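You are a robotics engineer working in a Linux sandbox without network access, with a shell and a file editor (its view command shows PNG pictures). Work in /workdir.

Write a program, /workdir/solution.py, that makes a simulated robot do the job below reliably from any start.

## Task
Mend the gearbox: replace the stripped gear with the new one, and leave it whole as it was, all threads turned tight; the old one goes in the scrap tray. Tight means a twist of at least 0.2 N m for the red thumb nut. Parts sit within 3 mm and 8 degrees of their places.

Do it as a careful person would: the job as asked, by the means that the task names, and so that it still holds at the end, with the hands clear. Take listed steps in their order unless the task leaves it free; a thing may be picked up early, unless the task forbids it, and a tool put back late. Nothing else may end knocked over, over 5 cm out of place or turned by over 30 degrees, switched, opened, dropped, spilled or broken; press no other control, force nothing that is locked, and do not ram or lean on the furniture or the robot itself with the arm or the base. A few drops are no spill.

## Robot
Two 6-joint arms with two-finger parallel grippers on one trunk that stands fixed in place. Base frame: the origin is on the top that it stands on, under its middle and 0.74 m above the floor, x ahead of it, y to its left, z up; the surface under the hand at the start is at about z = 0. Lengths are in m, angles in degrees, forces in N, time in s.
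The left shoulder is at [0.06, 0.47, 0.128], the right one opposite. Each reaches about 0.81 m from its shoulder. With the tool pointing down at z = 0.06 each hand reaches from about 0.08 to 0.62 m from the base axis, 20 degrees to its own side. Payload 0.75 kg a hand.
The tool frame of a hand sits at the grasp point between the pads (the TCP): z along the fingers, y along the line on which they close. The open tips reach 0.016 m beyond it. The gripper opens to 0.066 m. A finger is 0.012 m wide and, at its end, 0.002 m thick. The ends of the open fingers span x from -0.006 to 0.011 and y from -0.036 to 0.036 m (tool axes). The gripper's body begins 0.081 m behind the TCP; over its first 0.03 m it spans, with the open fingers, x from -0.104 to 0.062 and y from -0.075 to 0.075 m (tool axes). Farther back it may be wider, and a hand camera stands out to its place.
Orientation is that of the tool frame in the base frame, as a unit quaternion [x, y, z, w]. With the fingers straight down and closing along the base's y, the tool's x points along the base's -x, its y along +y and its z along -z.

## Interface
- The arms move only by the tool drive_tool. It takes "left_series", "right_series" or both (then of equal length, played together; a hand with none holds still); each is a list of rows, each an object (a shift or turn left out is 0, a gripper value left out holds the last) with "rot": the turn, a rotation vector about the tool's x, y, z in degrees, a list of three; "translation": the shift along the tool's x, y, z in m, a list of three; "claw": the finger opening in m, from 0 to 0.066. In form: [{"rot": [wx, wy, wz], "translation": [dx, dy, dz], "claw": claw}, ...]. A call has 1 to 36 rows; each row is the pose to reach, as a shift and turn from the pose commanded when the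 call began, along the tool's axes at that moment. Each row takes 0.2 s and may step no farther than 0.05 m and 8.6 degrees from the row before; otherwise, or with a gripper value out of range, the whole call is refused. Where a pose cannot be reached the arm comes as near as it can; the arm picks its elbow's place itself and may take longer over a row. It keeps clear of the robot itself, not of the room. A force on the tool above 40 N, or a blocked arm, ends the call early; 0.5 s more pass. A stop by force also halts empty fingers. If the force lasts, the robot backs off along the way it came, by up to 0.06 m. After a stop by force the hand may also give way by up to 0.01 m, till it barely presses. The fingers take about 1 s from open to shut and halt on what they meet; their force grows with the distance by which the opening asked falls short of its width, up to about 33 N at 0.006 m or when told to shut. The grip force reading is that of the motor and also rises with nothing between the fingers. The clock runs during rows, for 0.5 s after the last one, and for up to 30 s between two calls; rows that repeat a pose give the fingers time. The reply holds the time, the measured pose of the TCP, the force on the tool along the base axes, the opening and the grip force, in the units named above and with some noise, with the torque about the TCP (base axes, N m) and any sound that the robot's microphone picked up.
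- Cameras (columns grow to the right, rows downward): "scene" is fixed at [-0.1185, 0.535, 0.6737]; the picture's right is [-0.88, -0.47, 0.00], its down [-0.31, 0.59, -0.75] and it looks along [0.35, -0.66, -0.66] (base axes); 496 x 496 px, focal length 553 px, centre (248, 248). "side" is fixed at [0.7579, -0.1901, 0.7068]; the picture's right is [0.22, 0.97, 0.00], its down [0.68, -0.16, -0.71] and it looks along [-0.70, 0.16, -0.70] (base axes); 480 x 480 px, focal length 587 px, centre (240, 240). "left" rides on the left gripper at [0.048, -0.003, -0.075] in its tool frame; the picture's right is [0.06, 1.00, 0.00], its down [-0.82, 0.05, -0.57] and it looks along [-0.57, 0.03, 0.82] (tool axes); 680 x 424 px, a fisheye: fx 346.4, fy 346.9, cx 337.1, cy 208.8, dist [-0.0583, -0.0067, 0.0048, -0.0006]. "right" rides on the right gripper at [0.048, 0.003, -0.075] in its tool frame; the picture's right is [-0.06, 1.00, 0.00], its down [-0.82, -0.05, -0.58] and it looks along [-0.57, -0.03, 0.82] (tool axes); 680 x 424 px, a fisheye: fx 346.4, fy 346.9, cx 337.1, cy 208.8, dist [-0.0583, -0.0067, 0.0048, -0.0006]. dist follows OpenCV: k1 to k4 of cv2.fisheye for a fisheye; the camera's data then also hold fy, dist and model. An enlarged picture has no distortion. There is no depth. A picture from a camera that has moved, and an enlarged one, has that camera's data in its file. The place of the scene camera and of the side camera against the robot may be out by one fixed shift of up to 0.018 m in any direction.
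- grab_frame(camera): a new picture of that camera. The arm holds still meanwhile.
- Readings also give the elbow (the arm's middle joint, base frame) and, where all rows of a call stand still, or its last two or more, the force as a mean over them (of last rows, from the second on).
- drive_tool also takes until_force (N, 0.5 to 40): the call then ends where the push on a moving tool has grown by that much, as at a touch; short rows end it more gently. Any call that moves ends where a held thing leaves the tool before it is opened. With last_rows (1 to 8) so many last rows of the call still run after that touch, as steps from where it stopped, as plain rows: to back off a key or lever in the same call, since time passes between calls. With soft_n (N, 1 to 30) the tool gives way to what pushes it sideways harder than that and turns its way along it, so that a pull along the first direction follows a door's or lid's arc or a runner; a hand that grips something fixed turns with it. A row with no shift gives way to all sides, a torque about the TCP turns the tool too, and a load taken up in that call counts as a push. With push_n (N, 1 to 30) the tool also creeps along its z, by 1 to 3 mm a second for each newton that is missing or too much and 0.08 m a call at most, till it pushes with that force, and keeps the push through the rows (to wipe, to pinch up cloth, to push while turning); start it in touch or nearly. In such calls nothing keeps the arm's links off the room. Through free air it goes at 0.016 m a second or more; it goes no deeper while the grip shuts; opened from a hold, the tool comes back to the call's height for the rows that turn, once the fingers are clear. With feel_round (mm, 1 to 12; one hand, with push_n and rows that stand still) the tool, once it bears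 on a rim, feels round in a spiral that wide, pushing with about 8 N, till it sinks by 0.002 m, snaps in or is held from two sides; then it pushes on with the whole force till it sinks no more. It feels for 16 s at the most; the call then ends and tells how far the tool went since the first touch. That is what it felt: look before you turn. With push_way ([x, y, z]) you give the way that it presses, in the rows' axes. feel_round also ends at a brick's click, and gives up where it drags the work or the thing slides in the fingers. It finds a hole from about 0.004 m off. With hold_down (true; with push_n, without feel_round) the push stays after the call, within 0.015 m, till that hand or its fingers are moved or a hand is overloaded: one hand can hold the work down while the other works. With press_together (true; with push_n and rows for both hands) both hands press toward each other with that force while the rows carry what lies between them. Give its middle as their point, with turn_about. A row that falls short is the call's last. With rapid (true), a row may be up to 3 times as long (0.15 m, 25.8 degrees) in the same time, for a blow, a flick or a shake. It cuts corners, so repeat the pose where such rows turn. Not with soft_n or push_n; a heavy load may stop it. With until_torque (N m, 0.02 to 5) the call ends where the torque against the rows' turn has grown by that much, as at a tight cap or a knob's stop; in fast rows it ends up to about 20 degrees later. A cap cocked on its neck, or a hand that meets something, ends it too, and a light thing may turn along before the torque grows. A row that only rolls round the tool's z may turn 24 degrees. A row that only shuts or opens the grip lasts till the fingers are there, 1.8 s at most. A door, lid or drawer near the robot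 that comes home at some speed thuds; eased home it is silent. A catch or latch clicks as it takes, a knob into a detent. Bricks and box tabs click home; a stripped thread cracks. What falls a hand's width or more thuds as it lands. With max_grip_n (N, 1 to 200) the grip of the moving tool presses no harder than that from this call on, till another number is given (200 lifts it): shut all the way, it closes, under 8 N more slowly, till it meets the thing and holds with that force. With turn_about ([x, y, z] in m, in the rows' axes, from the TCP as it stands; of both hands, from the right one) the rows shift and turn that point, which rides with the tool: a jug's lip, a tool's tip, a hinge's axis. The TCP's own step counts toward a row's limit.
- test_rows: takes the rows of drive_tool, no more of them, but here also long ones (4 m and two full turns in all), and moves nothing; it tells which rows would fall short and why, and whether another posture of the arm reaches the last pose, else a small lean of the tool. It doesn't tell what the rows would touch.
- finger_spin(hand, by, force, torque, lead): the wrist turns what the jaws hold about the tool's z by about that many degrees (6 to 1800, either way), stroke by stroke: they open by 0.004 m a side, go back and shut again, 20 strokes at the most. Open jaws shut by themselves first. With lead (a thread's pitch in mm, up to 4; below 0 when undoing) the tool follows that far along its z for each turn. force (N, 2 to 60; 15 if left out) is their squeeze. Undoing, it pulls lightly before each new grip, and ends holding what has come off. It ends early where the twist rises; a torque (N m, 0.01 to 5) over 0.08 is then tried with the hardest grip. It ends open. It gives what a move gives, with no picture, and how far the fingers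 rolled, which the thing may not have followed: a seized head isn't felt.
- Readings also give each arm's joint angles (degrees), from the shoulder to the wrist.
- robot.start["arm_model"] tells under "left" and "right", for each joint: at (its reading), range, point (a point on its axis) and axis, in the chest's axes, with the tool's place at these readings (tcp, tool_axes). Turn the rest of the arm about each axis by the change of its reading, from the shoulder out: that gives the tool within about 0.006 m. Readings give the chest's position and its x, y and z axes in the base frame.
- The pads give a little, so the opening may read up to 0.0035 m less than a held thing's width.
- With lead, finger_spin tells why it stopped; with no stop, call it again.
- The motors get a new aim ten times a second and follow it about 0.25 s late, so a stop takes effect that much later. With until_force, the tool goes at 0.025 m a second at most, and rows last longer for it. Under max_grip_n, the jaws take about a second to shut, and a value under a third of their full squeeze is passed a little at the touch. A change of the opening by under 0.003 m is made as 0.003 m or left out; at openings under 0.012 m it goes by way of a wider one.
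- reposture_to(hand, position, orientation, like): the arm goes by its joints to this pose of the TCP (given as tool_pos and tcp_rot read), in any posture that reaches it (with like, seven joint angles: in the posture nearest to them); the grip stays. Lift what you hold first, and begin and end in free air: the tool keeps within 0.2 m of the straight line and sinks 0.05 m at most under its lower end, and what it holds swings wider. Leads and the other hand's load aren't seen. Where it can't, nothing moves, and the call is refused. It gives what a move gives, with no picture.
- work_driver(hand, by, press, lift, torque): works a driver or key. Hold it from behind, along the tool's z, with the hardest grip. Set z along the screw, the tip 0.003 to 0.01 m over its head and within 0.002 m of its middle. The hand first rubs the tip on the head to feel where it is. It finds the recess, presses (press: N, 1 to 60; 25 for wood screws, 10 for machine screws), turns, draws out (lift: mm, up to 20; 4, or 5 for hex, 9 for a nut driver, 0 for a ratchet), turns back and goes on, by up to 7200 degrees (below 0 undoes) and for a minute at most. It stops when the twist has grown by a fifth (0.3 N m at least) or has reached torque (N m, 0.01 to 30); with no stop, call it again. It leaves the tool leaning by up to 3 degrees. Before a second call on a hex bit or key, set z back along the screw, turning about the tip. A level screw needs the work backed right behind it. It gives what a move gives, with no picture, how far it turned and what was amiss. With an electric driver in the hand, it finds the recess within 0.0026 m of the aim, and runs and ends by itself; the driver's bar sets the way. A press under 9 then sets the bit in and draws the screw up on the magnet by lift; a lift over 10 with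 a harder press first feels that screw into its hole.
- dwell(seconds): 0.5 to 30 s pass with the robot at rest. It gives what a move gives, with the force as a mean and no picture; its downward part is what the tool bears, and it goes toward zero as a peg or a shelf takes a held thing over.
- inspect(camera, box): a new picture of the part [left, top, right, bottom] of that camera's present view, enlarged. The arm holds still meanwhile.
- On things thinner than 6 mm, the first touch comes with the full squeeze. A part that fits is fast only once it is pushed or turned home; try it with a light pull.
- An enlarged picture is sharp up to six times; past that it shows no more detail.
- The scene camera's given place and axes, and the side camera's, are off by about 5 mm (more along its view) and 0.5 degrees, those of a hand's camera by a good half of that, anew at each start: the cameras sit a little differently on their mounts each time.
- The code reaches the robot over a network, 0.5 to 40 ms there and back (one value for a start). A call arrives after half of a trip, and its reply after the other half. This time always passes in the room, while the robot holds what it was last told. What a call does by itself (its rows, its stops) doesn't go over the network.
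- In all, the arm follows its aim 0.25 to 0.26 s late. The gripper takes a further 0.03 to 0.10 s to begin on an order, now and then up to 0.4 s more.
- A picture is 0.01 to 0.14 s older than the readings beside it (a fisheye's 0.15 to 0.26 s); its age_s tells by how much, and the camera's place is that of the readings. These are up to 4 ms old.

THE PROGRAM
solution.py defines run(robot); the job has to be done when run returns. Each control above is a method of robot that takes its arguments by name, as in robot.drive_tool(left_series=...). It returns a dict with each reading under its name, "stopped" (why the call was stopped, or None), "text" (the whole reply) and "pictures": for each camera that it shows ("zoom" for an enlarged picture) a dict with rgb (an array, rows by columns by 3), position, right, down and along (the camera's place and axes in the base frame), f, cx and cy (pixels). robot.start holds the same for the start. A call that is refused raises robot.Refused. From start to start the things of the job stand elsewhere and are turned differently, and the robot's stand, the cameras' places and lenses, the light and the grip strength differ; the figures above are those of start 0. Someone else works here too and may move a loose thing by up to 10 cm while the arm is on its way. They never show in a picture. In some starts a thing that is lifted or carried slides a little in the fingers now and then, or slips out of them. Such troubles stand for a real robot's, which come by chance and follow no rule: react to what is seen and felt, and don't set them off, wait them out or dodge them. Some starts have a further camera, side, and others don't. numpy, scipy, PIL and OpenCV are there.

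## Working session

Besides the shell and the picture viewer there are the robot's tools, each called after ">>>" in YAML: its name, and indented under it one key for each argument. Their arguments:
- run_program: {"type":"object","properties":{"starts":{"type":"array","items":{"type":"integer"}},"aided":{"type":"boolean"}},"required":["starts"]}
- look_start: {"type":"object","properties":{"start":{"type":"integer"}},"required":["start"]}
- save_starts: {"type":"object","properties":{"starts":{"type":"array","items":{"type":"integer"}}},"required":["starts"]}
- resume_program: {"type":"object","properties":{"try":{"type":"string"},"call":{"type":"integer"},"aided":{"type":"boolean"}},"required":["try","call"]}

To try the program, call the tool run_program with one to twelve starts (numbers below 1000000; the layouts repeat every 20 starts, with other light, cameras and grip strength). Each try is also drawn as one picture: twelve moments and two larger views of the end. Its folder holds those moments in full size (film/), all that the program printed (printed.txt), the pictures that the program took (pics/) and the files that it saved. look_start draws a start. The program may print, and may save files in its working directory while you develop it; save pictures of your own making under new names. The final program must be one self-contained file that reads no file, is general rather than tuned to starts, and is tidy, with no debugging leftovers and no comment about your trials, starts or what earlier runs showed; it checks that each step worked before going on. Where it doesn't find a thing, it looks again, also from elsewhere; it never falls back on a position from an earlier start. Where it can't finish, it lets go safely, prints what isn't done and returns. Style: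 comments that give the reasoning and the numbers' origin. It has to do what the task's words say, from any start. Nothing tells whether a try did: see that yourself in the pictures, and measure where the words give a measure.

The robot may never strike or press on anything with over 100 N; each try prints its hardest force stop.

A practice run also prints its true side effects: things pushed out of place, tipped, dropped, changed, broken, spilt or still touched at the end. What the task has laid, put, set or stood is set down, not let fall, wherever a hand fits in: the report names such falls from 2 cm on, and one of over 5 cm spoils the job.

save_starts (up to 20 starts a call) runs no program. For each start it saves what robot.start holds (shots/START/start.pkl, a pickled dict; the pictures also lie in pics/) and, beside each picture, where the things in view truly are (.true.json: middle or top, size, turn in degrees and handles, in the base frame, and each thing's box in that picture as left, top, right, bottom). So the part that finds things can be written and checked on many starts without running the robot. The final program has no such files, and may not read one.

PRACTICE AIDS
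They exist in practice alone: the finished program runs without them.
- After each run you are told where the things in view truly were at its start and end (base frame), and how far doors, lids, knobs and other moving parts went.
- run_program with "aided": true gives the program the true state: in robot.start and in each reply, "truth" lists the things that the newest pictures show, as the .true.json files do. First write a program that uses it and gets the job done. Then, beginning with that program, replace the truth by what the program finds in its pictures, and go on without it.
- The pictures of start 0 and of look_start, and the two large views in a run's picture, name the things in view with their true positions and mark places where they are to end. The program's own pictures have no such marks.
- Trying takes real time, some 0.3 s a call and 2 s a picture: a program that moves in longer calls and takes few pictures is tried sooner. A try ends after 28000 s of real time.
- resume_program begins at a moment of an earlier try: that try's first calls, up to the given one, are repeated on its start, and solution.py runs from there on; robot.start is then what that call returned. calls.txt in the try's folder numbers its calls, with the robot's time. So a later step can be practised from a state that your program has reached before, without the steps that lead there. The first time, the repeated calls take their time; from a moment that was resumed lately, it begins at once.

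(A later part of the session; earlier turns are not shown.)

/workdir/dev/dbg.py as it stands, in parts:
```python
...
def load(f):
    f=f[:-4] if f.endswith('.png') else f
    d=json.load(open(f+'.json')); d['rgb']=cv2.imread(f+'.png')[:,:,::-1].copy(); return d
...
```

View /tmp/m.png

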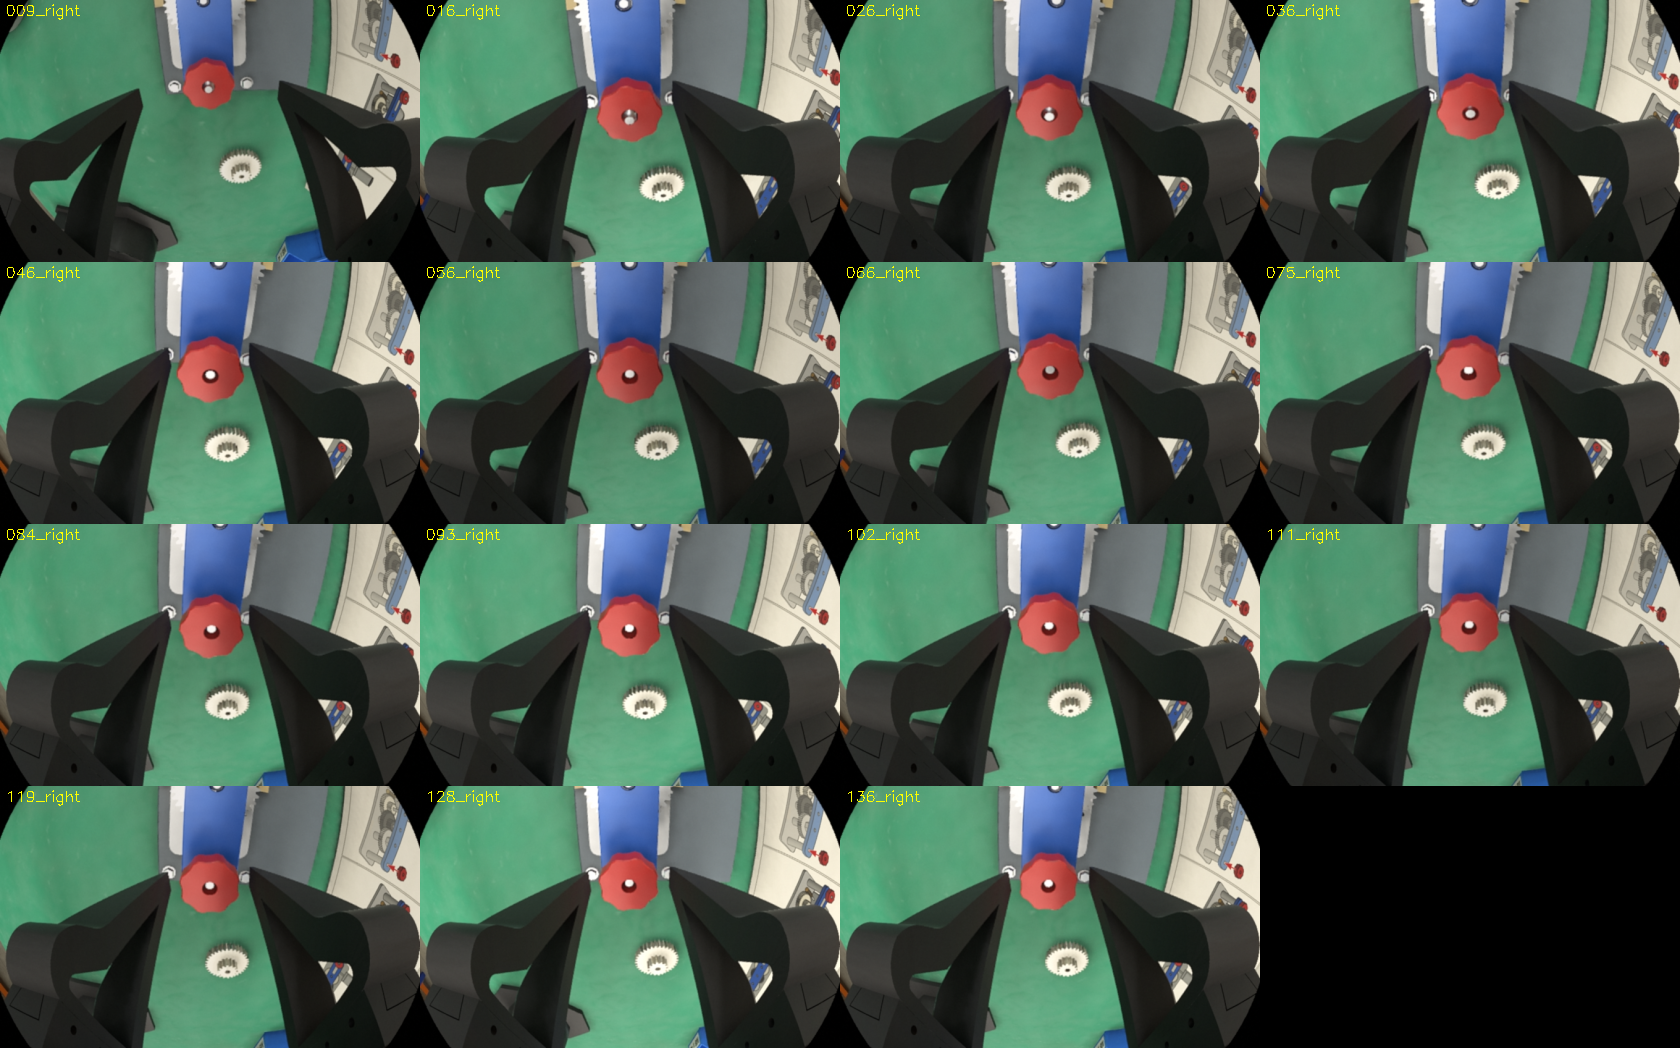

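```bash
cd /workdir; ls; ls dev dev/src; cat dev/build.sh; cat dev/src/10_geometry.py dev/src/20_view.py
```

```text
dev
pics
runs
shots
solution.py
start0
dev:
an1.py
ba0.py
base0.py
build.sh
dbg.py
e1.py
fing.py
fing2.py
fing3.py
geo.py
kin.py
last.sh
mont.py
plot.py
src
t1.py

dev/src:
10_geometry.py
20_view.py
30_models.py
50_arm.py
#!/bin/bash
# build.sh [experiment.py]: sources + experiment -> solution.py
cd /workdir; cat dev/src/*.py $1 > solution.py; python3 -m py_compile solution.py && rm -rf __pycache__
import cv2
import numpy as np
from scipy.spatial.transform import Rotation

UP = np.array([0.0, 0.0, 1.0])


# ---------------------------------------------------------------- rigid motions

def frame(turn=None, at=(0, 0, 0)):
    """4 x 4 pose from a rotation matrix and a position."""
    pose = np.eye(4)
    if turn is not None:
        pose[:3, :3] = turn
    pose[:3, 3] = at
    return pose


def rotation(vector):
    return cv2.Rodrigues(np.asarray(vector, float))[0]


def rotvec(matrix):
    return Rotation.from_matrix(matrix[:3, :3]).as_rotvec()


def flat(x, y, z=0.0, yaw=0.0):
    """Pose of something that stands level, turned by yaw (radians)."""
    return frame(rotation([0, 0, yaw]), (x, y, z))


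def yaw_of(pose):
    return np.arctan2(pose[1, 0], pose[0, 0])


def inverse(pose):
    return frame(pose[:3, :3].T, -pose[:3, :3].T @ pose[:3, 3])


def carry(pose, points):
    return np.asarray(points, float) @ pose[:3, :3].T + pose[:3, 3]


def nudged(pose, step):
    """The pose shifted by step[:3] and turned about its own origin by step[3:]."""
    return frame(rotation(step[3:6]) @ pose[:3, :3], pose[:3, 3] + step[:3])


def gap(goal, pose):
    """The step that nudged() needs to bring pose to goal."""
    return np.r_[goal[:3, 3] - pose[:3, 3], rotvec(goal[:3, :3] @ pose[:3, :3].T)]


def squared_up(matrix):
    u, _, v = np.linalg.svd(np.asarray(matrix, float))
    return u @ v


def norm(v):
    return np.linalg.norm(v, axis=-1)


def wrapped(angle, period=2 * np.pi):
    return (angle + period / 2) % period - period / 2


def jacobian(fun, x, step=1e-5):
    base = fun(x)
    return base, np.stack([(fun(x + step * e) - base) / step for e in np.eye(len(x))], -1)


# ---------------------------------------------------------------- pictures

class View:
    """One picture with its lens. `read` is the camera's pose as the robot gives it."""

    def __init__(self, picture):
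        self.rgb = cv2.GaussianBlur(picture["rgb"].astype(np.float32), (0, 0), 0.6)
        self.size = np.array(self.rgb.shape[1::-1])
        axes = np.array([picture["right"], picture["down"], picture["along"]]).T
        self.read = frame(squared_up(axes), picture["position"])
        self.focal = np.array([picture["f"], picture.get("fy", picture["f"])])
        self.centre = np.array([picture["cx"], picture["cy"]]) + PIXEL_SHIFT
        self.dist = picture["dist"] if picture.get("model") == "fisheye" else None
        self.free = np.ones(self.rgb.shape[:2], np.uint8)
        if self.dist is not None:
            # The fisheye's round border lies about 345 px from its centre.
            self.free[:] = 0
            cv2.circle(self.free, tuple(int(c) for c in self.centre), 330, 1, -1)

    def _bend(self, angle):
        a, k = angle * angle, self.dist
        return 1 + a * (k[0] + a * (k[1] + a * (k[2] + a * k[3])))

    def pixels(self, points):
        """Where points, given in the camera's frame, lie in the picture."""
        xy, z = points[..., :2], points[..., 2:]
        if self.dist is None:
            return self.centre + self.focal * xy / np.maximum(z, 1e-4)
        radius = norm(xy)[..., None] + 1e-12
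        angle = np.minimum(np.arctan2(radius, z), 1.5)
        return self.centre + self.focal * xy / radius * angle * self._bend(angle)

    def rays(self, pixels):
        """Unit directions, in the camera's frame, of the given pixels."""
        xy = (np.asarray(pixels, float) - self.centre) / self.focal
        radius = norm(xy)[..., None] + 1e-12
        angle = np.arctan(radius)
        if self.dist is not None:
            for _ in range(8):
                angle = radius / self._bend(angle)
        return np.concatenate([xy / radius * np.sin(angle), np.cos(angle)], -1)

    def colours(self, pixels):
        p = np.asarray(pixels, np.float32)
        return cv2.remap(self.rgb, p[..., 0], p[..., 1], cv2.INTER_LINEAR, borderMode=cv2.BORDER_REPLICATE)

    def shows(self, pixels, margin=3):
        """Which pixels lie in the picture and are not hidden by the hand."""
        inside = np.all((pixels >= margin) & (pixels < self.size - margin), -1)
        p = np.clip(pixels, 0, self.size - 1).astype(int)
        return inside & (self.free[p[..., 1], p[..., 0]] > 0)

    def hide(self, points, grow=4):
        """Marks the convex hull of points (camera frame) as hidden."""
        hull = cv2.convexHull(np.clip(self.pixels(points), -5000, 5000).astype(np.int32))
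        cv2.fillConvexPoly(self.free, hull, 0)
        cv2.polylines(self.free, [hull], True, 0, 2 * grow)


PIXEL_SHIFT = -0.5


def tint(rgb, name):
    """How strongly a colour leans to a hue, whatever the brightness (grey is 0)."""
    r, g, b = rgb[..., 0], rgb[..., 1], rgb[..., 2]
    lead = {"green": g - np.maximum(r, b), "blue": b - np.maximum(r, g), "red": r - np.maximum(g, b),
            "yellow": np.minimum(r, g) - b}[name]
    return lead / (rgb.mean(-1) + 8)


def light(rgb):
    return rgb.mean(-1) + 8


# Kinds of edge: the mix of red, green and blue that falls from inside to
# outside, and a test of the colours on the two sides.
EDGE_KINDS = {
    "on_mat": ((0.5, -1, 0.5), lambda i, o: (tint(o, "green") > 0.14) & (tint(i, "green") < 0.6 * tint(o, "green"))),
    "pale": ((0.33, 0.34, 0.33), lambda i, o: (light(i) > 1.3 * light(o)) & (tint(i, "yellow") < 0.2)
             & (np.maximum(tint(o, "blue"), tint(o, "red")) < 0.3)),
    "brass": ((0.5, 0.5, -1), lambda i, o: (tint(i, "yellow") > 0.18) & (tint(o, "yellow") < 0.6 * tint(i, "yellow"))),
    "blue": ((-0.5, -0.5, 1), lambda i, o: (tint(i, "blue") > 0.3) & (tint(o, "blue") < 0.6 * tint(i, "blue"))),
    "red": ((1, -0.5, -0.5), lambda i, o: (tint(i, "red") > 0.5) & (tint(o, "red") < 0.5 * tint(i, "red"))),
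    "dark": ((-0.33, -0.34, -0.33), lambda i, o: light(o) > 1.25 * light(i)),
}


class Edges:
    """Points on a model's edges, each with its tangent, its outward side and its kind."""

    def __init__(self, parts):
        self.points, self.along, self.out = (np.vstack([p[k] for p in parts]) for k in range(3))
        self.kind = np.concatenate([[p[3]] * len(p[0]) for p in parts])


def line_edge(a, b, out, kind, spacing=0.003):
    a, b = np.asarray(a, float), np.asarray(b, float)
    n = max(2, int(norm(b - a) / spacing))
    points = a + (np.arange(n)[:, None] + 0.5) / n * (b - a)
    return points, np.tile((b - a) / norm(b - a), (n, 1)), np.tile(out, (n, 1)), kind


def arc_edge(centre, radius, kind, n, start=0.0, end=2 * np.pi):
    a = start + (np.arange(n) + 0.5) / n * (end - start)
    out = np.c_[np.cos(a), np.sin(a), 0 * a]
    return centre + radius * out, np.cross(UP, out), out, kind


def seek_edges(view, edges, to_camera, reach):
    """Searches across each predicted edge. Gives the pixels found, their normals and which are valid."""
    at = view.pixels(to_camera(edges.points))
    along = view.pixels(to_camera(edges.points + 1e-4 * edges.along)) - at
    along /= norm(along)[:, None] + 1e-12
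    normal = np.c_[-along[:, 1], along[:, 0]]
    normal *= np.sign(np.sum(normal * (view.pixels(to_camera(edges.points + 1e-4 * edges.out)) - at), 1))[:, None]
    # Half-pixel steps; the slope is taken over 2 px and the two sides' colours 2.5 px away.
    offsets = np.arange(-reach - 3, reach + 3.01, 0.5)
    across = at[:, None] + offsets[:, None] * normal[:, None]
    profile = sum(view.colours(across + s * along[:, None]) for s in (-1, 0, 1)) / 3
    slope, allowed = np.zeros((len(at), len(offsets) - 10)), np.zeros((len(at), len(offsets) - 10), bool)
    for kind in set(edges.kind):
        mix, test = EDGE_KINDS[kind]
        p = profile[edges.kind == kind]
        value = p @ np.array(mix, np.float32)
        slope[edges.kind == kind] = value[:, 3:-7] - value[:, 7:-3]
        allowed[edges.kind == kind] = test(p[:, :-10], p[:, 10:])
    offsets = offsets[5:-5]
    peak = (slope[:, 1:-1] >= slope[:, :-2]) & (slope[:, 1:-1] > slope[:, 2:]) & (slope[:, 1:-1] > 3)
    score = slope[:, 1:-1] * (peak & allowed[:, 1:-1]) / (1 + (offsets[1:-1] / reach) ** 2)
    rows, best = np.arange(len(at)), score.argmax(1) + 1
    a, b, c = (slope[rows, best + k] for k in (-1, 0, 1))
    shift = offsets[best] + 0.25 * (a - c) / np.minimum(a - 2 * b + c, -1e-6)
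    found = at + np.clip(shift, -reach, reach)[:, None] * normal
    return found, normal, (score.max(1) > 0) & view.shows(found) & view.shows(at), view.shows(at)


class Fit:
    """Result of fit_edges: parameters, their standard errors, and how much of the model was met."""

    def __init__(self, x, sigma, met, share, rms):
        self.x, self.sigma, self.met, self.share, self.rms = x, sigma, met, share, rms


def fit_edges(view, model, place, x, spread, reaches, centre=None):
    """Moves a model until its edges lie on the picture's.

    model(x) gives the Edges expected in view, place(x) a function from model
    points to the camera's frame. `spread` is the prior uncertainty of each
    parameter about `centre` (default: the first guess).
    """
    x = np.array(x, float)
    centre = x.copy() if centre is None else centre
    prior = np.diag(1 / np.asarray(spread, float) ** 2)
    for reach in reaches:
        edges = model(x)
        found, normal, valid, shown = seek_edges(view, edges, place(x), reach)
        if valid.sum() < 8:
            return Fit(x, np.asarray(spread, float), 0, 0.0, np.inf)
        for scale in np.maximum(0.5, reach * np.array([0.5, 0.3, 0.15])):
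            miss, slope = jacobian(lambda v: np.sum((view.pixels(place(v)(edges.points)) - found) * normal, 1), x)
            # Cauchy weights: a wrong edge far from the model has almost no pull.
            # Neighbouring samples share their errors, so each counts as 1.5 px at best.
            weight = valid / (1 + (miss / scale) ** 2) ** 2 / max(scale, 1.5) ** 2
            information = slope.T @ (slope * weight[:, None]) + prior
            x = x - np.linalg.solve(information, slope.T @ (weight * miss) + prior @ (x - centre))
    met = valid & (np.abs(miss) < 1.2)
    fit = Fit(x, np.sqrt(np.diag(np.linalg.inv(information))), int(met.sum()), met.sum() / max(shown.sum(), 1),
              np.sqrt(np.mean(miss[met] ** 2)) if met.any() else np.inf)
    fit.debug = (edges, found, normal, valid, shown, miss, place)
    return fit
```

```bash
cd /workdir; cat dev/src/30_models.py dev/src/50_arm.py; cat dev/e1.py; cat dev/dbg.py dev/mont.py dev/last.sh
```

```text
# ---------------------------------------------------------------- the hand as its camera sees it

# The finger's outline in the tool frame, triangulated from pictures at several
# openings: (x, y outward from the pad's face, z).
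TIP_Z = 0.0152
TIP_FRONT, TIP_BACK = (0.0092, -0.0001, TIP_Z), (-0.0007, -0.0001, TIP_Z)
OUTER_EDGE = (0.0092, 0.0018, TIP_Z), (0.0140, 0.0122, -0.0088)
INNER_EDGE_END = (-0.0137, 0.0035, -0.0208)


def on_finger(point, side, width):
    return np.array([point[0], side * (width / 2 + point[1]), point[2]])


def finger_edges(width):
    parts = []
    for side in (-1, 1):
        front, back, end, a, b = (on_finger(p, side, width) for p in (TIP_FRONT, TIP_BACK, INNER_EDGE_END, *OUTER_EDGE))
        parts += [line_edge(a, b, (1, side, 1), "dark", 0.001),
                  line_edge(front - [0.001, 0, 0], back + [0.001, 0, 0], (0, -side, 1), "dark", 0.0007),
                  line_edge(back, end, (-1, -side, 0), "dark", 0.0015)]
    return Edges(parts)


def hide_fingers(view, mount, width):
    """Masks both fingers. `mount` is the camera's pose in the tool frame."""
    blade = [TIP_FRONT, TIP_BACK, OUTER_EDGE[0], (0.017, 0.019, -0.024), (-0.017, 0.0044, -0.030), (-0.028, 0.0075, -0.060)]
    root = [(0.017, 0.005, -0.024), (0.020, 0.005, -0.032), (0.020, 0.030, -0.032), (0.020, 0.070, -0.032),
            (-0.028, 0.0075, -0.060), (0.015, 0.070, -0.068), (0.015, 0.008, -0.068)]
    for side in (-1, 1):
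        for shape in (blade, root):
            view.hide(carry(inverse(mount), [on_finger(p, side, width) for p in shape]))


# ---------------------------------------------------------------- the gearbox

# Gearbox frame: on the bench under the bridge's middle, y along the bridge
# toward the motor's end, x toward the motor's side. Measured in close pictures.
FIXTURE_X, FIXTURE_Y, FIXTURE_Z = (-0.0435, 0.098), 0.1255, 0.008
PLATE_X, PLATE_Y, PLATE_Z, PLATE_CORNER = 0.032, 0.098, 0.014, 0.008
BLOCK_Z = 0.014
BLOCKS = [(x, y, 0.004, 0.013) for x in (-0.0375, 0.0375) for y in (-0.026, 0.026)] + \
         [(0.0, y, 0.012, 0.004) for y in (-0.1035, 0.1035)]
STUD_Y, STUD_TOP, POST_TOP = (0.084, -0.084), 0.092, 0.065
SHAFT_Y, SHAFT_TOP = (0.034, -0.002, -0.038), 0.076
SEAT_Z = (0.020, 0.031, 0.042)
BRIDGE_X, BRIDGE_Y, BRIDGE_THICK = 0.015, 0.098, 0.009


def box_outline(eye, centre, half, top, bottom, kind, corner=0.0, spacing=0.003):
    """Outline of a level box: its foot on the sides that face the eye, its top on the others."""
    parts = []
    for axis in (0, 1):
        for sign in (-1, 1):
            out, along = sign * np.eye(3)[axis], np.eye(3)[1 - axis] * (half[1 - axis] - corner - 0.0005)
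            middle = np.r_[centre, 0] + out * half[axis]
            middle[2] = bottom if (eye - middle) @ out > 0 else top
            parts.append(line_edge(middle - along, middle + along, out, kind, spacing))
    return parts


def hidden_by_pillar(eye, points, centre, radius, top):
    """Which points an upright cylinder hides from the eye."""
    ray = eye - points
    reach = np.clip((top - points[:, 2]) / np.maximum(ray[:, 2], 1e-6), 0, 1)
    t = np.clip(np.sum((centre - points[:, :2]) * ray[:, :2], 1) / (norm(ray[:, :2]) ** 2 + 1e-12), 0, reach)
    return (reach > 0) & (norm(points[:, :2] + t[:, None] * ray[:, :2] - centre) < radius)


def hidden_by_box(eye, points, low, high):
    ray = eye - points + 1e-9
    a, b = (np.array(low) - points) / ray, (np.array(high) - points) / ray
    enter, leave = np.minimum(a, b).max(1), np.maximum(a, b).min(1)
    return (enter < leave) & (leave > 0.01) & (enter < 1)


def keep_edges(edges, keep):
    for name in ("points", "along", "out", "kind"):
        setattr(edges, name, getattr(edges, name)[keep])
    return edges


def gearbox_edges(eye, gears, bridge):
    """The edges that an eye at that place sees, with so many gears on and with or without the bridge."""
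    parts = box_outline(eye, (np.mean(FIXTURE_X), 0), (np.ptp(FIXTURE_X) / 2, FIXTURE_Y), FIXTURE_Z, 0, "on_mat")
    for x, y, dx, dy in BLOCKS:
        parts += box_outline(eye, (x, y), (dx, dy), BLOCK_Z, BLOCK_Z, "brass", spacing=0.002)
    parts += box_outline(eye, (0, 0), (PLATE_X, PLATE_Y), PLATE_Z, PLATE_Z, "pale", PLATE_CORNER, 0.002)
    if bridge:
        parts += box_outline(eye, (0, 0), (BRIDGE_X, BRIDGE_Y), POST_TOP + BRIDGE_THICK, POST_TOP, "blue", 0.03 * 0)[:2]
    edges = Edges(parts)
    p = edges.points
    hidden = hidden_by_box(eye, p, (0.026, 0.040, 0.009), (0.098, 0.085, 0.046))  # the motor
    for y in STUD_Y:
        hidden |= hidden_by_pillar(eye, p, (0, y), 0.008, POST_TOP) & (p[:, 2] < 0.06)
        if bridge:
            hidden |= hidden_by_box(eye, p, (-0.0145, y - 0.0145, 0.074), (0.0145, y + 0.0145, 0.090))
    for y, z in list(zip(SHAFT_Y, SEAT_Z))[:gears]:
        hidden |= hidden_by_pillar(eye, p, (0, y), 0.026, z + 0.011)
    if bridge:
        hidden |= hidden_by_box(eye, p, (-0.016, -0.099, 0.064), (0.016, 0.099, 0.075)) & (p[:, 2] < 0.06)
    return keep_edges(edges, ~hidden)


# ---------------------------------------------------------------- the arms

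DOWN = np.diag([-1.0, 1.0, -1.0])


def upright(x, y, z, yaw=0.0):
    """Tool pose with the fingers straight down; at yaw 0 they close along y and the camera is on the -x side."""
    return frame(rotation([0, 0, yaw]) @ DOWN, (x, y, z))


class Chain:
    """Kinematics of one arm, from the model that the robot gives at the start."""

    JOINTS = [0, 1, 3, 4, 5, 6]  # the third of the seven readings is a dummy

    def __init__(self, start, side):
        model, chest = start["arm_model"][side], np.array(start["chest position"])
        self.zero = np.radians(model["at"])[self.JOINTS]
        self.limits = np.radians(model["range"])[self.JOINTS]
        self.points = np.array(model["point"])[self.JOINTS] + chest
        self.axes = np.array(model["axis"])[self.JOINTS]
        self.axes /= norm(self.axes)[:, None]
        self.home = frame(squared_up(np.array(model["tool_axes"]).T), np.array(model["tcp"]) + chest)

    def forward(self, q):
        """The tool's pose and its Jacobian."""
        turn, shift, axes, points = np.eye(3), np.zeros(3), [], []
        for axis, point, angle in zip(self.axes, self.points, q - self.zero):
            axes.append(turn @ axis)
            points.append(turn @ point + shift)
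            step = rotation(axis * angle)
            shift, turn = shift + turn @ (point - step @ point), turn @ step
        pose = frame(turn, shift) @ self.home
        return pose, np.vstack([np.cross(axes, pose[:3, 3] - np.array(points)).T, np.array(axes).T])

    def pose(self, q):
        return self.forward(q)[0]


class Arm:
    def __init__(self, robot, side):
        self.robot, self.side = robot, side
        self.chain = Chain(robot.start, side)
        self.note(robot.start)
        self.aim = self.q.copy()
        # Command minus angle at which each joint slides, backward and forward.
        self.slip = np.radians([[-0.1, -1.3, -0.7, -0.2, -0.2, -0.2], [0.1, 0.1, 0.2, 0.2, 0.2, 0.2]])
        self.base = np.eye(4)
        self.patch = np.zeros(6)
        sign = 1 if side == "left" else -1
        self.mount = frame(squared_up([[sign * 0.060, -0.8165, -0.5743], [0.9982, sign * 0.049, sign * 0.0347],
                                       [0, -0.5753, 0.818]]), [0.0477, -sign * 0.003, -0.075])

    def note(self, reply):
        """Takes in a reply's readings; joint angles (0.1 degree) and tool pose (0.1 mm) refine each other."""
        self.reply = reply
        q = np.radians(reply[self.side + "_joint angles"])[Chain.JOINTS]
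        read = frame(Rotation.from_quat(reply[self.side + "_tcp_rot"]).as_matrix(), reply[self.side + "_tool_pos"])
        pose, slope = self.chain.forward(q)
        weight = np.array([1e4] * 3 + [500] * 3)
        rows = np.vstack([slope * weight[:, None], 573 * np.eye(6)])
        self.q = q + np.linalg.lstsq(rows, np.r_[weight * gap(read, pose), np.zeros(6)], rcond=None)[0]
        self.width = reply[self.side + "_width"]
        self.force = np.array(reply[self.side + "_force"])

    def tool_at(self, q):
        return nudged(self.base @ self.chain.pose(q), self.patch)

    @property
    def tool(self):
        return self.tool_at(self.q)

    def joints_for(self, goal, q=None):
        q = (self.q if q is None else q).copy()
        turn = np.kron(np.eye(2), self.base[:3, :3])
        for _ in range(40):
            miss = gap(goal, self.tool_at(q))
            if np.abs(miss).max() < 1e-6:
                break
            slope = turn @ self.chain.forward(q)[1]
            q += np.clip(np.linalg.solve(slope.T @ slope + 1e-5 * np.eye(6), slope.T @ miss), -0.3, 0.3)
        return q

    def play(self, aims, claw=None, **options):
        origin = inverse(self.chain.pose(self.aim))
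        rows = []
        for aim in aims:
            step = origin @ self.chain.pose(aim)
            rows.append({"translation": step[:3, 3].tolist(), "rot": np.degrees(rotvec(step)).tolist()})
            if claw is not None:
                rows[-1]["claw"] = float(claw)
        before = self.q
        self.note(self.robot.drive_tool(**{self.side + "_series": rows}, **options))
        self.aim = aims[-1].copy()
        if self.reply["stopped"]:
            print("STOP", self.reply["stopped"])
            self.aim = self.q + self.slip.mean(0)
        return before

    def travel(self, goal, step=0.03, **options):
        start = self.tool
        way = gap(goal, start)
        n = int(max(1, np.ceil(norm(way[:3]) / step), np.ceil(norm(way[3:]) / np.radians(6.5))))
        q, aims = self.q, []
        for k in range(1, n + 1):
            last, q = q, self.joints_for(nudged(start, way * k / n), q)
            lean = np.clip((q - last) / np.radians(0.15), -1, 1)
            aims.append(q + self.slip.mean(0) + lean * np.ptp(self.slip, axis=0) / 2)
        for k in range(0, n, 36):
            self.play(aims[k:k + 36], **options)

    def settle(self, goal, across=0.0005, height=0.001, tilt=0.5, tries=12):
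        for n in range(tries):
            miss = gap(goal, self.tool)
            if norm(miss[:2]) < across and abs(miss[2]) < height and np.degrees(norm(miss[3:])) < tilt:
                break
            want = self.joints_for(goal) - self.q
            move = np.abs(want) > np.radians([0.04, 0.08, 0.08, 0.12, 0.12, 0.2])
            forward = (want > 0).astype(int)
            j = np.arange(6)
            aim = np.where(move, self.q + want + self.slip[forward, j], self.q + self.slip.mean(0))
            before = self.play([aim])
            self.learn(before, move, forward)
        print('settle', n, (gap(goal, self.tool)[:3]*1e3).round(1), np.degrees(gap(goal, self.tool)[3:]).round(2), np.degrees(self.slip).round(2).tolist())

    def learn(self, before, move, forward):
        for j in np.flatnonzero(move):
            self.slip[forward[j], j] = self.aim[j] - self.q[j]
            sign = 2 * forward[j] - 1
            least = np.radians([0.1, 0.8, 0.5, 0.2, 0.2, 0.2][j])
            if self.slip[1, j] - self.slip[0, j] < least:
                self.slip[1 - forward[j], j] = self.slip[forward[j], j] - sign * least

    def grip(self, width, rows=1, **options):
        self.play([self.aim] * rows, claw=width, **options)

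    def picture(self):
        reply = self.robot.grab_frame(camera=self.side)
        view = View(reply["pictures"][self.side])
        if self.side + "_width" in reply:
            self.note(reply)
        return view

    def find_fingers(self, view):
        edges = finger_edges(self.width)
        place = lambda x: (lambda p, t=inverse(nudged(self.mount, x)): carry(t, p))
        fit = fit_edges(view, lambda x: edges, place, np.zeros(6), [0.003] * 3 + [0.005] * 3, (20, 8, 4, 3))
        print('fingers', fit.x[:3]*1e3, fit.share)
        self.mount = nudged(self.mount, fit.x)

    def look(self, gears, bridge, reaches=(10, 5, 3, 3), spread=(0.003, 0.01)):
        view = self.picture()
        hide_fingers(view, self.mount, self.width)
        tool = self.tool
        camera = lambda x: nudged(tool, x) @ self.mount
        place = lambda x: (lambda p, t=inverse(camera(x)): carry(t, p))
        fit = fit_edges(view, lambda x: gearbox_edges(camera(x)[:3, 3], gears, bridge), place, np.zeros(6),
                        np.repeat(spread, 3), reaches)
        self.patch = gap(nudged(tool, fit.x), self.base @ self.chain.pose(self.q))
        print('look', (fit.x[:3]*1e3).round(2), np.degrees(fit.x[3:]).round(2), 'patch', (self.patch[:3]*1e3).round(1), np.degrees(self.patch[3:]).round(2), fit.met, round(fit.share,2), 'tool',self.tool[:3,3]*1e3)
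        return view


np.set_printoptions(precision=3,suppress=True,linewidth=200)
import time
def tr(r,*names):
    return [(t['name'][:6],t['centre'],t['yaw'],t['tilt']) for t in r.get('truth',[]) if t['name'] in names and 'centre' in t]
def run(robot):
    a=Arm(robot,'right'); a.base=flat(-.25,.05); a.patch=np.r_[.006,-.005,0,np.radians([-2,-.7,-1.6])]
    a.find_fingers(View(robot.start['pictures']['right']))
    Y=np.radians(-90)
    a.travel(upright(0,-.084,.125,0)); a.settle(upright(0,-.084,.125,0),.002,.002)
    a.look(3,True)
    a.travel(upright(0,-.084,.115,Y)); a.settle(upright(0,-.084,.115,Y),.001,.002)
    a.look(3,True)
    a.travel(upright(0,-.084,.0925,Y),step=.008,claw=.04); a.settle(upright(0,-.084,.0925,Y))
    a.look(3,True)
    for i in range(40):
        t=time.time()
        roll=lambda d,**k: dict(rot=[0,0,d],**k)
        rows=[roll(0,claw=0)]+[roll(-22.5*k) for k in range(1,9)]+[roll(-180)]
        r=robot.drive_tool(right_series=rows); a.note(r); w=a.width; p=a.tool[:3,3]*1e3; f=a.force; tq=r['right_torque'][2]
        rows=[roll(0,claw=.037)]+[roll(22.5*k,translation=[0,0,-.0005]) for k in range(1,9)]
        r2=robot.drive_tool(right_series=rows); a.note(r2)
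        a.aim=a.joints_for(nudged(a.tool_at(a.aim),np.r_[0,0,.0005,0,0,0]),a.aim)
        s=''
        if i%3==2: s=tr(robot.grab_frame(camera='right'),'red thumb nut')
        print(i,r2['clock'],round(time.time()-t,1),r['stopped'],w,p.round(1),f,tq,(a.tool[:3,3]*1e3).round(1),s)
import json,glob,pickle,sys
def _src(*names):
    import glob
    return ''.join(open(f).read() for f in sorted(glob.glob('/workdir/dev/src/*.py')) if not names or any(n in f for n in names))
exec(_src())
np.set_printoptions(precision=4,suppress=True,linewidth=200)
def load(f):
    f=f[:-4] if f.endswith('.png') else f
    d=json.load(open(f+'.json')); d['rgb']=cv2.imread(f+'.png')[:,:,::-1].copy(); return d
def draw(view,fit,scale=2,crop=None,gamma=0.7):
    im=(255*(np.clip(view.rgb[:,:,::-1],0,255)/255)**gamma).astype('uint8'); im[view.free==0]//=2
    im=cv2.resize(im,None,fx=scale,fy=scale,interpolation=cv2.INTER_CUBIC)
    for f in (fit if isinstance(fit,list) else [fit]):
        if f is None or not hasattr(f,'debug'): continue
        edges,found,normal,valid,shown,miss,place=f.debug
        at=view.pixels(place(f.x)(edges.points))
        for a,v,s,m in zip(at,valid,shown,miss):
            if s: cv2.circle(im,tuple(((a+.5)*scale*16-8).astype(int)),16,(0,255,0) if v and abs(m)<1.2 else (0,160,255) if v else (0,0,255),-1,cv2.LINE_AA,4)
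    if crop: im=im[int(crop[1]*scale):int(crop[3]*scale),int(crop[0]*scale):int(crop[2]*scale)]
    return np.ascontiguousarray(im)
def montage(ims,cols,out='/tmp/m.png',labels=None):
    h=max(i.shape[0] for i in ims); w=max(i.shape[1] for i in ims)
    ims=[np.pad(i,((0,h-i.shape[0]),(0,w-i.shape[1]),(0,0))) for i in ims]
    for i,l in zip(ims,labels or []): cv2.putText(i,str(l),(5,15),0,0.5,(0,255,255),1)
    while len(ims)%cols: ims.append(ims[0]*0)
    cv2.imwrite(out,np.vstack([np.hstack(ims[i:i+cols]) for i in range(0,len(ims),cols)]))
import cv2,sys,numpy as np
# usage: mont.py cols width files...
cols=int(sys.argv[1]); w=int(sys.argv[2]); fs=sys.argv[3:]
ims=[]
for f in fs:
    i=cv2.imread(f); i=cv2.resize(i,(w,int(round(w*i.shape[0]/i.shape[1]))),interpolation=cv2.INTER_AREA)
    cv2.putText(i,f.split('/')[-1][:-4],(5,15),0,0.5,(0,255,255),1); ims.append(i)
h=max(i.shape[0] for i in ims)
ims=[np.pad(i,((0,h-i.shape[0]),(0,0),(0,0))) for i in ims]
while len(ims)%cols: ims.append(ims[0]*0)
cv2.imwrite('/tmp/m.png',np.vstack([np.hstack(ims[i:i+cols]) for i in range(0,len(ims),cols)]))
#!/bin/bash
n=$(ls /workdir/runs | sort | tail -1 | cut -d_ -f1); for d in /workdir/runs/${n}_*; do echo == $d; cat $d/printed.txt; done
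```

```bash
cd /workdir; cat runs/011_start0/calls.txt | head -70; ls runs/011_start0/pics | head -20; cat runs/011_start0/printed.txt | head -30 | cut -c1-250; python3 -c "
import json;d=json.load(open('shots/0/pics/000_scene.true.json'));
for t in d['things']: print(t)"
```

```text
1 1.6 s drive_tool
2 2.3 s drive_tool
3 3.1 s drive_tool
4 3.9 s drive_tool
5 3.9 s grab_frame
6 7.3 s drive_tool
7 8.1 s drive_tool
8 8.1 s grab_frame
9 9.5 s drive_tool
10 10.2 s drive_tool
11 11.0 s drive_tool
12 11.7 s drive_tool
13 12.5 s drive_tool
14 12.5 s grab_frame
15 15.6 s drive_tool
16 18.3 s drive_tool
17 21.0 s drive_tool
18 23.6 s drive_tool
19 26.4 s drive_tool
20 28.9 s drive_tool
21 28.9 s grab_frame
22 31.7 s drive_tool
23 34.6 s drive_tool
24 37.4 s drive_tool
25 40.0 s drive_tool
26 42.8 s drive_tool
27 45.4 s drive_tool
28 45.5 s grab_frame
29 48.3 s drive_tool
30 50.9 s drive_tool
31 53.6 s drive_tool
32 56.2 s drive_tool
33 58.9 s drive_tool
34 61.5 s drive_tool
35 61.5 s grab_frame
36 64.5 s drive_tool
37 67.0 s drive_tool
38 70.0 s drive_tool
39 72.5 s drive_tool
40 75.3 s drive_tool
41 77.9 s drive_tool
42 78.0 s grab_frame
43 80.7 s drive_tool
44 83.3 s drive_tool
45 86.0 s drive_tool
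46 88.5 s drive_tool
47 91.3 s drive_tool
48 94.0 s drive_tool
49 94.0 s grab_frame
50 96.8 s drive_tool
51 99.3 s drive_tool
52 102.0 s drive_tool
53 104.6 s drive_tool
54 107.4 s drive_tool
55 109.9 s drive_tool
56 110.0 s grab_frame
57 112.7 s drive_tool
58 115.4 s drive_tool
59 118.1 s drive_tool
60 120.7 s drive_tool
61 123.4 s drive_tool
62 126.0 s drive_tool
63 126.0 s grab_frame
64 128.8 s drive_tool
65 131.3 s drive_tool
66 134.1 s drive_tool
67 136.6 s drive_tool
68 139.4 s drive_tool
69 141.9 s drive_tool
70 142.0 s grab_frame
000_left.json
000_left.png
000_right.json
000_right.png
000_scene.json
000_scene.png
000_side.json
000_side.png
005_right.json
005_right.png
009_right.json
009_right.png
016_right.json
016_right.png
026_right.json
026_right.png
036_right.json
036_right.png
046_right.json
046_right.png
fingers [-1.249 -0.787  1.231] 0.9838709677419355
settle 3 [-1.   1.3  0.8] [ 0.16 -0.03 -0.12] [[-0.22, -1.3, -0.82, -0.2, 0.17, -0.63], [0.1, 0.8, 0.11, 0.6, 0.37, 0.2]]
look [-1.1   0.91 -1.39] [0.27 0.06 0.55] patch [ 4.9 -4.1 -1.4] [-1.73 -0.64 -1.05] 431 0.92 tool [ -0.089 -84.374 122.813]
settle 1 [-0.9 -0.4 -1.1] [ 0.09  0.13 -0.24] [[-0.22, -1.3, -0.82, -0.2, -0.09, -0.45], [0.1, 0.73, 0.44, 0.6, 0.37, 0.2]]
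look [-0.18 -1.17  2.5 ] [-0.14  0.27 -0.14] patch [ 4.7 -5.3  1.1] [-1.88 -0.37 -1.18] 143 0.98 tool [  0.714 -84.759 118.614]
settle 4 [-0.4  0.3  0.1] [ 0.08  0.05 -0.3 ] [[-0.22, -1.3, -0.62, -0.2, -0.09, -0.32], [0.17, 0.75, 0.17, 0.6, 0.35, 0.17]]
look [-0.07  1.21 -1.3 ] [-0.11  0.17  0.21] patch [ 4.6 -4.  -0.2] [-1.99 -0.2  -0.97] 120 0.98 tool [  0.356 -83.046  91.1  ]
0 18.3 11.0 None 0.0262 [  0.9 -84.5  91.2] [ 0.1  1.3 -0.2] 0.01 [ -0.1 -83.8  91.1] 
1 23.6 11.2 None 0.0262 [  0.2 -83.5  91.6] [ 2.6  4.5 -0.1] -0.08 [ -0.6 -84.   91.3] 
2 28.9 12.3 None 0.0258 [  0.  -83.7  92. ] [-1.  -0.5 -0.4] -0.08 [  0.2 -84.2  92.1] [('red th', [0.25, 0.034, 0.081], -90.0, 0), ('red th', [0.25, -0.134, 0.083], 88.0, 0)]
3 34.6 11.3 None 0.0258 [  0.2 -84.2  92.4] [-0.7  0.6  0.9] -0.02 [  0.1 -84.4  92.4] 
4 40.0 8.2 None 0.0258 [  0.1 -84.   92.9] [ 1.   2.5 -0.2] -0.05 [ -0.8 -83.7  93. ] 
5 45.4 10.7 None 0.0258 [ -0.1 -84.3  93.3] [-0.6  0.9  0.8] -0.02 [ -0.3 -84.7  93.4] [('red th', [0.25, 0.034, 0.081], -90.0, 0), ('red th', [0.25, -0.134, 0.084], -94.0, 0)]
6 50.9 7.6 None 0.0258 [  0.  -84.   94.1] [-1.1  0.6  0.5] -0.02 [ -0.1 -84.6  93.7] 
7 56.2 8.5 None 0.0258 [ -0.2 -83.9  94.4] [-1.8 -0.3 -0.2] -0.07 [  0.1 -84.4  94.5] 
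8 61.5 9.3 None 0.0258 [  0.1 -84.2  94.9] [1.7 1.9 0.4] -0.04 [ -0.2 -84.5  94.7] [('red th', [0.25, 0.034, 0.081], -90.0, 0), ('red th', [0.25, -0.134, 0.086], 83.0, 0)]
9 67.0 5.6 None 0.0258 [ -0.  -83.7  95.6] [ 1.2  3.3 -0.3] -0.03 [  0.  -84.5  95.4] 
10 72.5 8.4 None 0.0258 [  0.1 -83.9  96. ] [ 0.6  2.4 -0.3] -0.07 [ -0.2 -84.9  95.9] 
11 77.9 9.5 None 0.0258 [ -0.2 -83.8  96.6] [-1.2  0.6 -0.7] -0.04 [ -0.1 -83.9  96.5] [('red th', [0.25, 0.034, 0.081], -90.0, 0), ('red th', [0.249, -0.134, 0.087], -98.0, 0)]
12 83.3 5.6 None 0.0258 [  0.1 -84.2  96.7] [-0.9  0.   0.6] -0.04 [  0.  -85.3  96.8] 
13 88.5 6.1 None 0.0258 [  0.1 -83.8  97.8] [-0.9 -0.6  0.6] -0.05 [ -0.1 -84.4  97.8] 
14 94.0 7.4 None 0.0258 [  0.1 -84.   98.1] [1.9 4.3 2.5] -0.04 [ -0.2 -84.8  98.1] [('red th', [0.25, 0.034, 0.081], -90.0, 0), ('red th', [0.25, -0.134, 0.087], 82.0, 0)]
15 99.3 5.2 None 0.0258 [ -0.1 -83.9  98.5] [-2.2 -1.6  0.1] 0.0 [  0.7 -84.3  98.5] 
16 104.6 6.4 None 0.0258 [ -0.1 -84.3  98.6] [ 0.3 -0.3 -0.7] -0.02 [ -0.5 -85.1  98.5] 
17 109.9 8.7 None 0.0258 [ -0.2 -83.9  99.4] [ 2.   3.7 -0.5] -0.03 [  0.2 -84.1  99.3] [('red th', [0.25, 0.034, 0.081], -90.0, 0), ('red th', [0.249, -0.135, 0.087], -100.0, 0)]
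18 115.4 8.8 None 0.0258 [  0.  -84.7  99.2] [ 0.   1.1 -1.2] -0.01 [  0.  -84.3  99.2] 
19 120.7 9.1 None 0.0258 [  0.1 -84.3  99.4] [-1.7 -0.9  0.1] -0.02 [ -0.2 -85.1  99.6] 
20 126.0 10.5 None 0.0262 [ -0.  -83.5 100.3] [ 0.7  1.7 -0.7] -0.03 [ -0.8 -85.1 100.4] [('red th', [0.25, 0.034, 0.081], -90.0, 0), ('red th', [0.25, -0.135, 0.087], 79.0, 0)]
21 131.3 8.8 None 0.0262 [ -0.1 -84.  101. ] [ 1.8  5.9 -0.3] -0.01 [  0.  -85.2 100.7] 
22 136.6 7.3 None 0.0262 [ -0.  -84.  101.2] [ 1.2  2.7 -1.3] 0.02 [ -0.  -85.  101.1] 
{'name': 'new gear', 'centre': [0.281, -0.282, 0.011], 'size': [0.05, 0.05, 0.022], 'yaw': -120.0, 'tilt': 0, 'foot_top_z': [0.0, 0.022], 'box': [251, 188, 277, 208]}
{'name': 'middle gear', 'centre': [0.25, -0.052, 0.042], 'size': [0.05, 0.05, 0.022], 'yaw': -90.0, 'tilt': 0, 'foot_top_z': [0.031, 0.053], 'box': [214, 251, 236, 272]}
{'name': 'output gear', 'centre': [0.25, -0.088, 0.053], 'size': [0.05, 0.05, 0.022], 'yaw': -90.0, 'tilt': 0, 'foot_top_z': [0.042, 0.064], 'box': [227, 233, 246, 255]}
{'name': 'bearing bridge', 'centre': [0.25, -0.05, 0.07], 'size': [0.196, 0.03, 0.009], 'yaw': -90.0, 'tilt': 0, 'foot_top_z': [0.065, 0.074], 'box': [182, 213, 253, 286]}
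{'name': 'red thumb nut', 'centre': [0.25, 0.034, 0.081], 'size': [0.028, 0.028, 0.015], 'yaw': -90.0, 'tilt': 0, 'foot_top_z': [0.074, 0.089], 'box': [183, 262, 201, 278]}
{'name': 'red thumb nut', 'centre': [0.25, -0.134, 0.081], 'size': [0.028, 0.028, 0.015], 'yaw': -90.0, 'tilt': 0, 'foot_top_z': [0.074, 0.089], 'box': [236, 204, 251, 218]}
{'name': 'stripped gear', 'centre': [0.25, -0.016, 0.031], 'size': [0.05, 0.05, 0.022], 'yaw': -90.0, 'tilt': 0, 'foot_top_z': [0.02, 0.042], 'box': [198, 266, 225, 290]}
{'name': 'scrap tray', 'top': [0.233, 0.209, 0.004], 'size': [0.118, 0.098], 'yaw': -72.0}
{'name': 'leaflet', 'centre': [0.47, -0.124, 0.133], 'size': [0.42, 0.193, 0.265], 'yaw': -86.0, 'tilt': 0, 'foot_top_z': [0.0, 0.265], 'box': [7, 40, 233, 300]}
{'name': 'scrap tray', 'centre': [0.233, 0.209, 0.015], 'size': [0.13, 0.11, 0.03], 'yaw': -72.0, 'tilt': 0, 'foot_top_z': [0.0, 0.03], 'box': [85, 338, 188, 439]}
{'name': 'gearbox case', 'centre': [0.281, -0.05, 0.05], 'size': [0.196, 0.126, 0.084], 'yaw': -90.0, 'tilt': 0, 'foot_top_z': [0.008, 0.092], 'box': [148, 207, 261, 315]}
```

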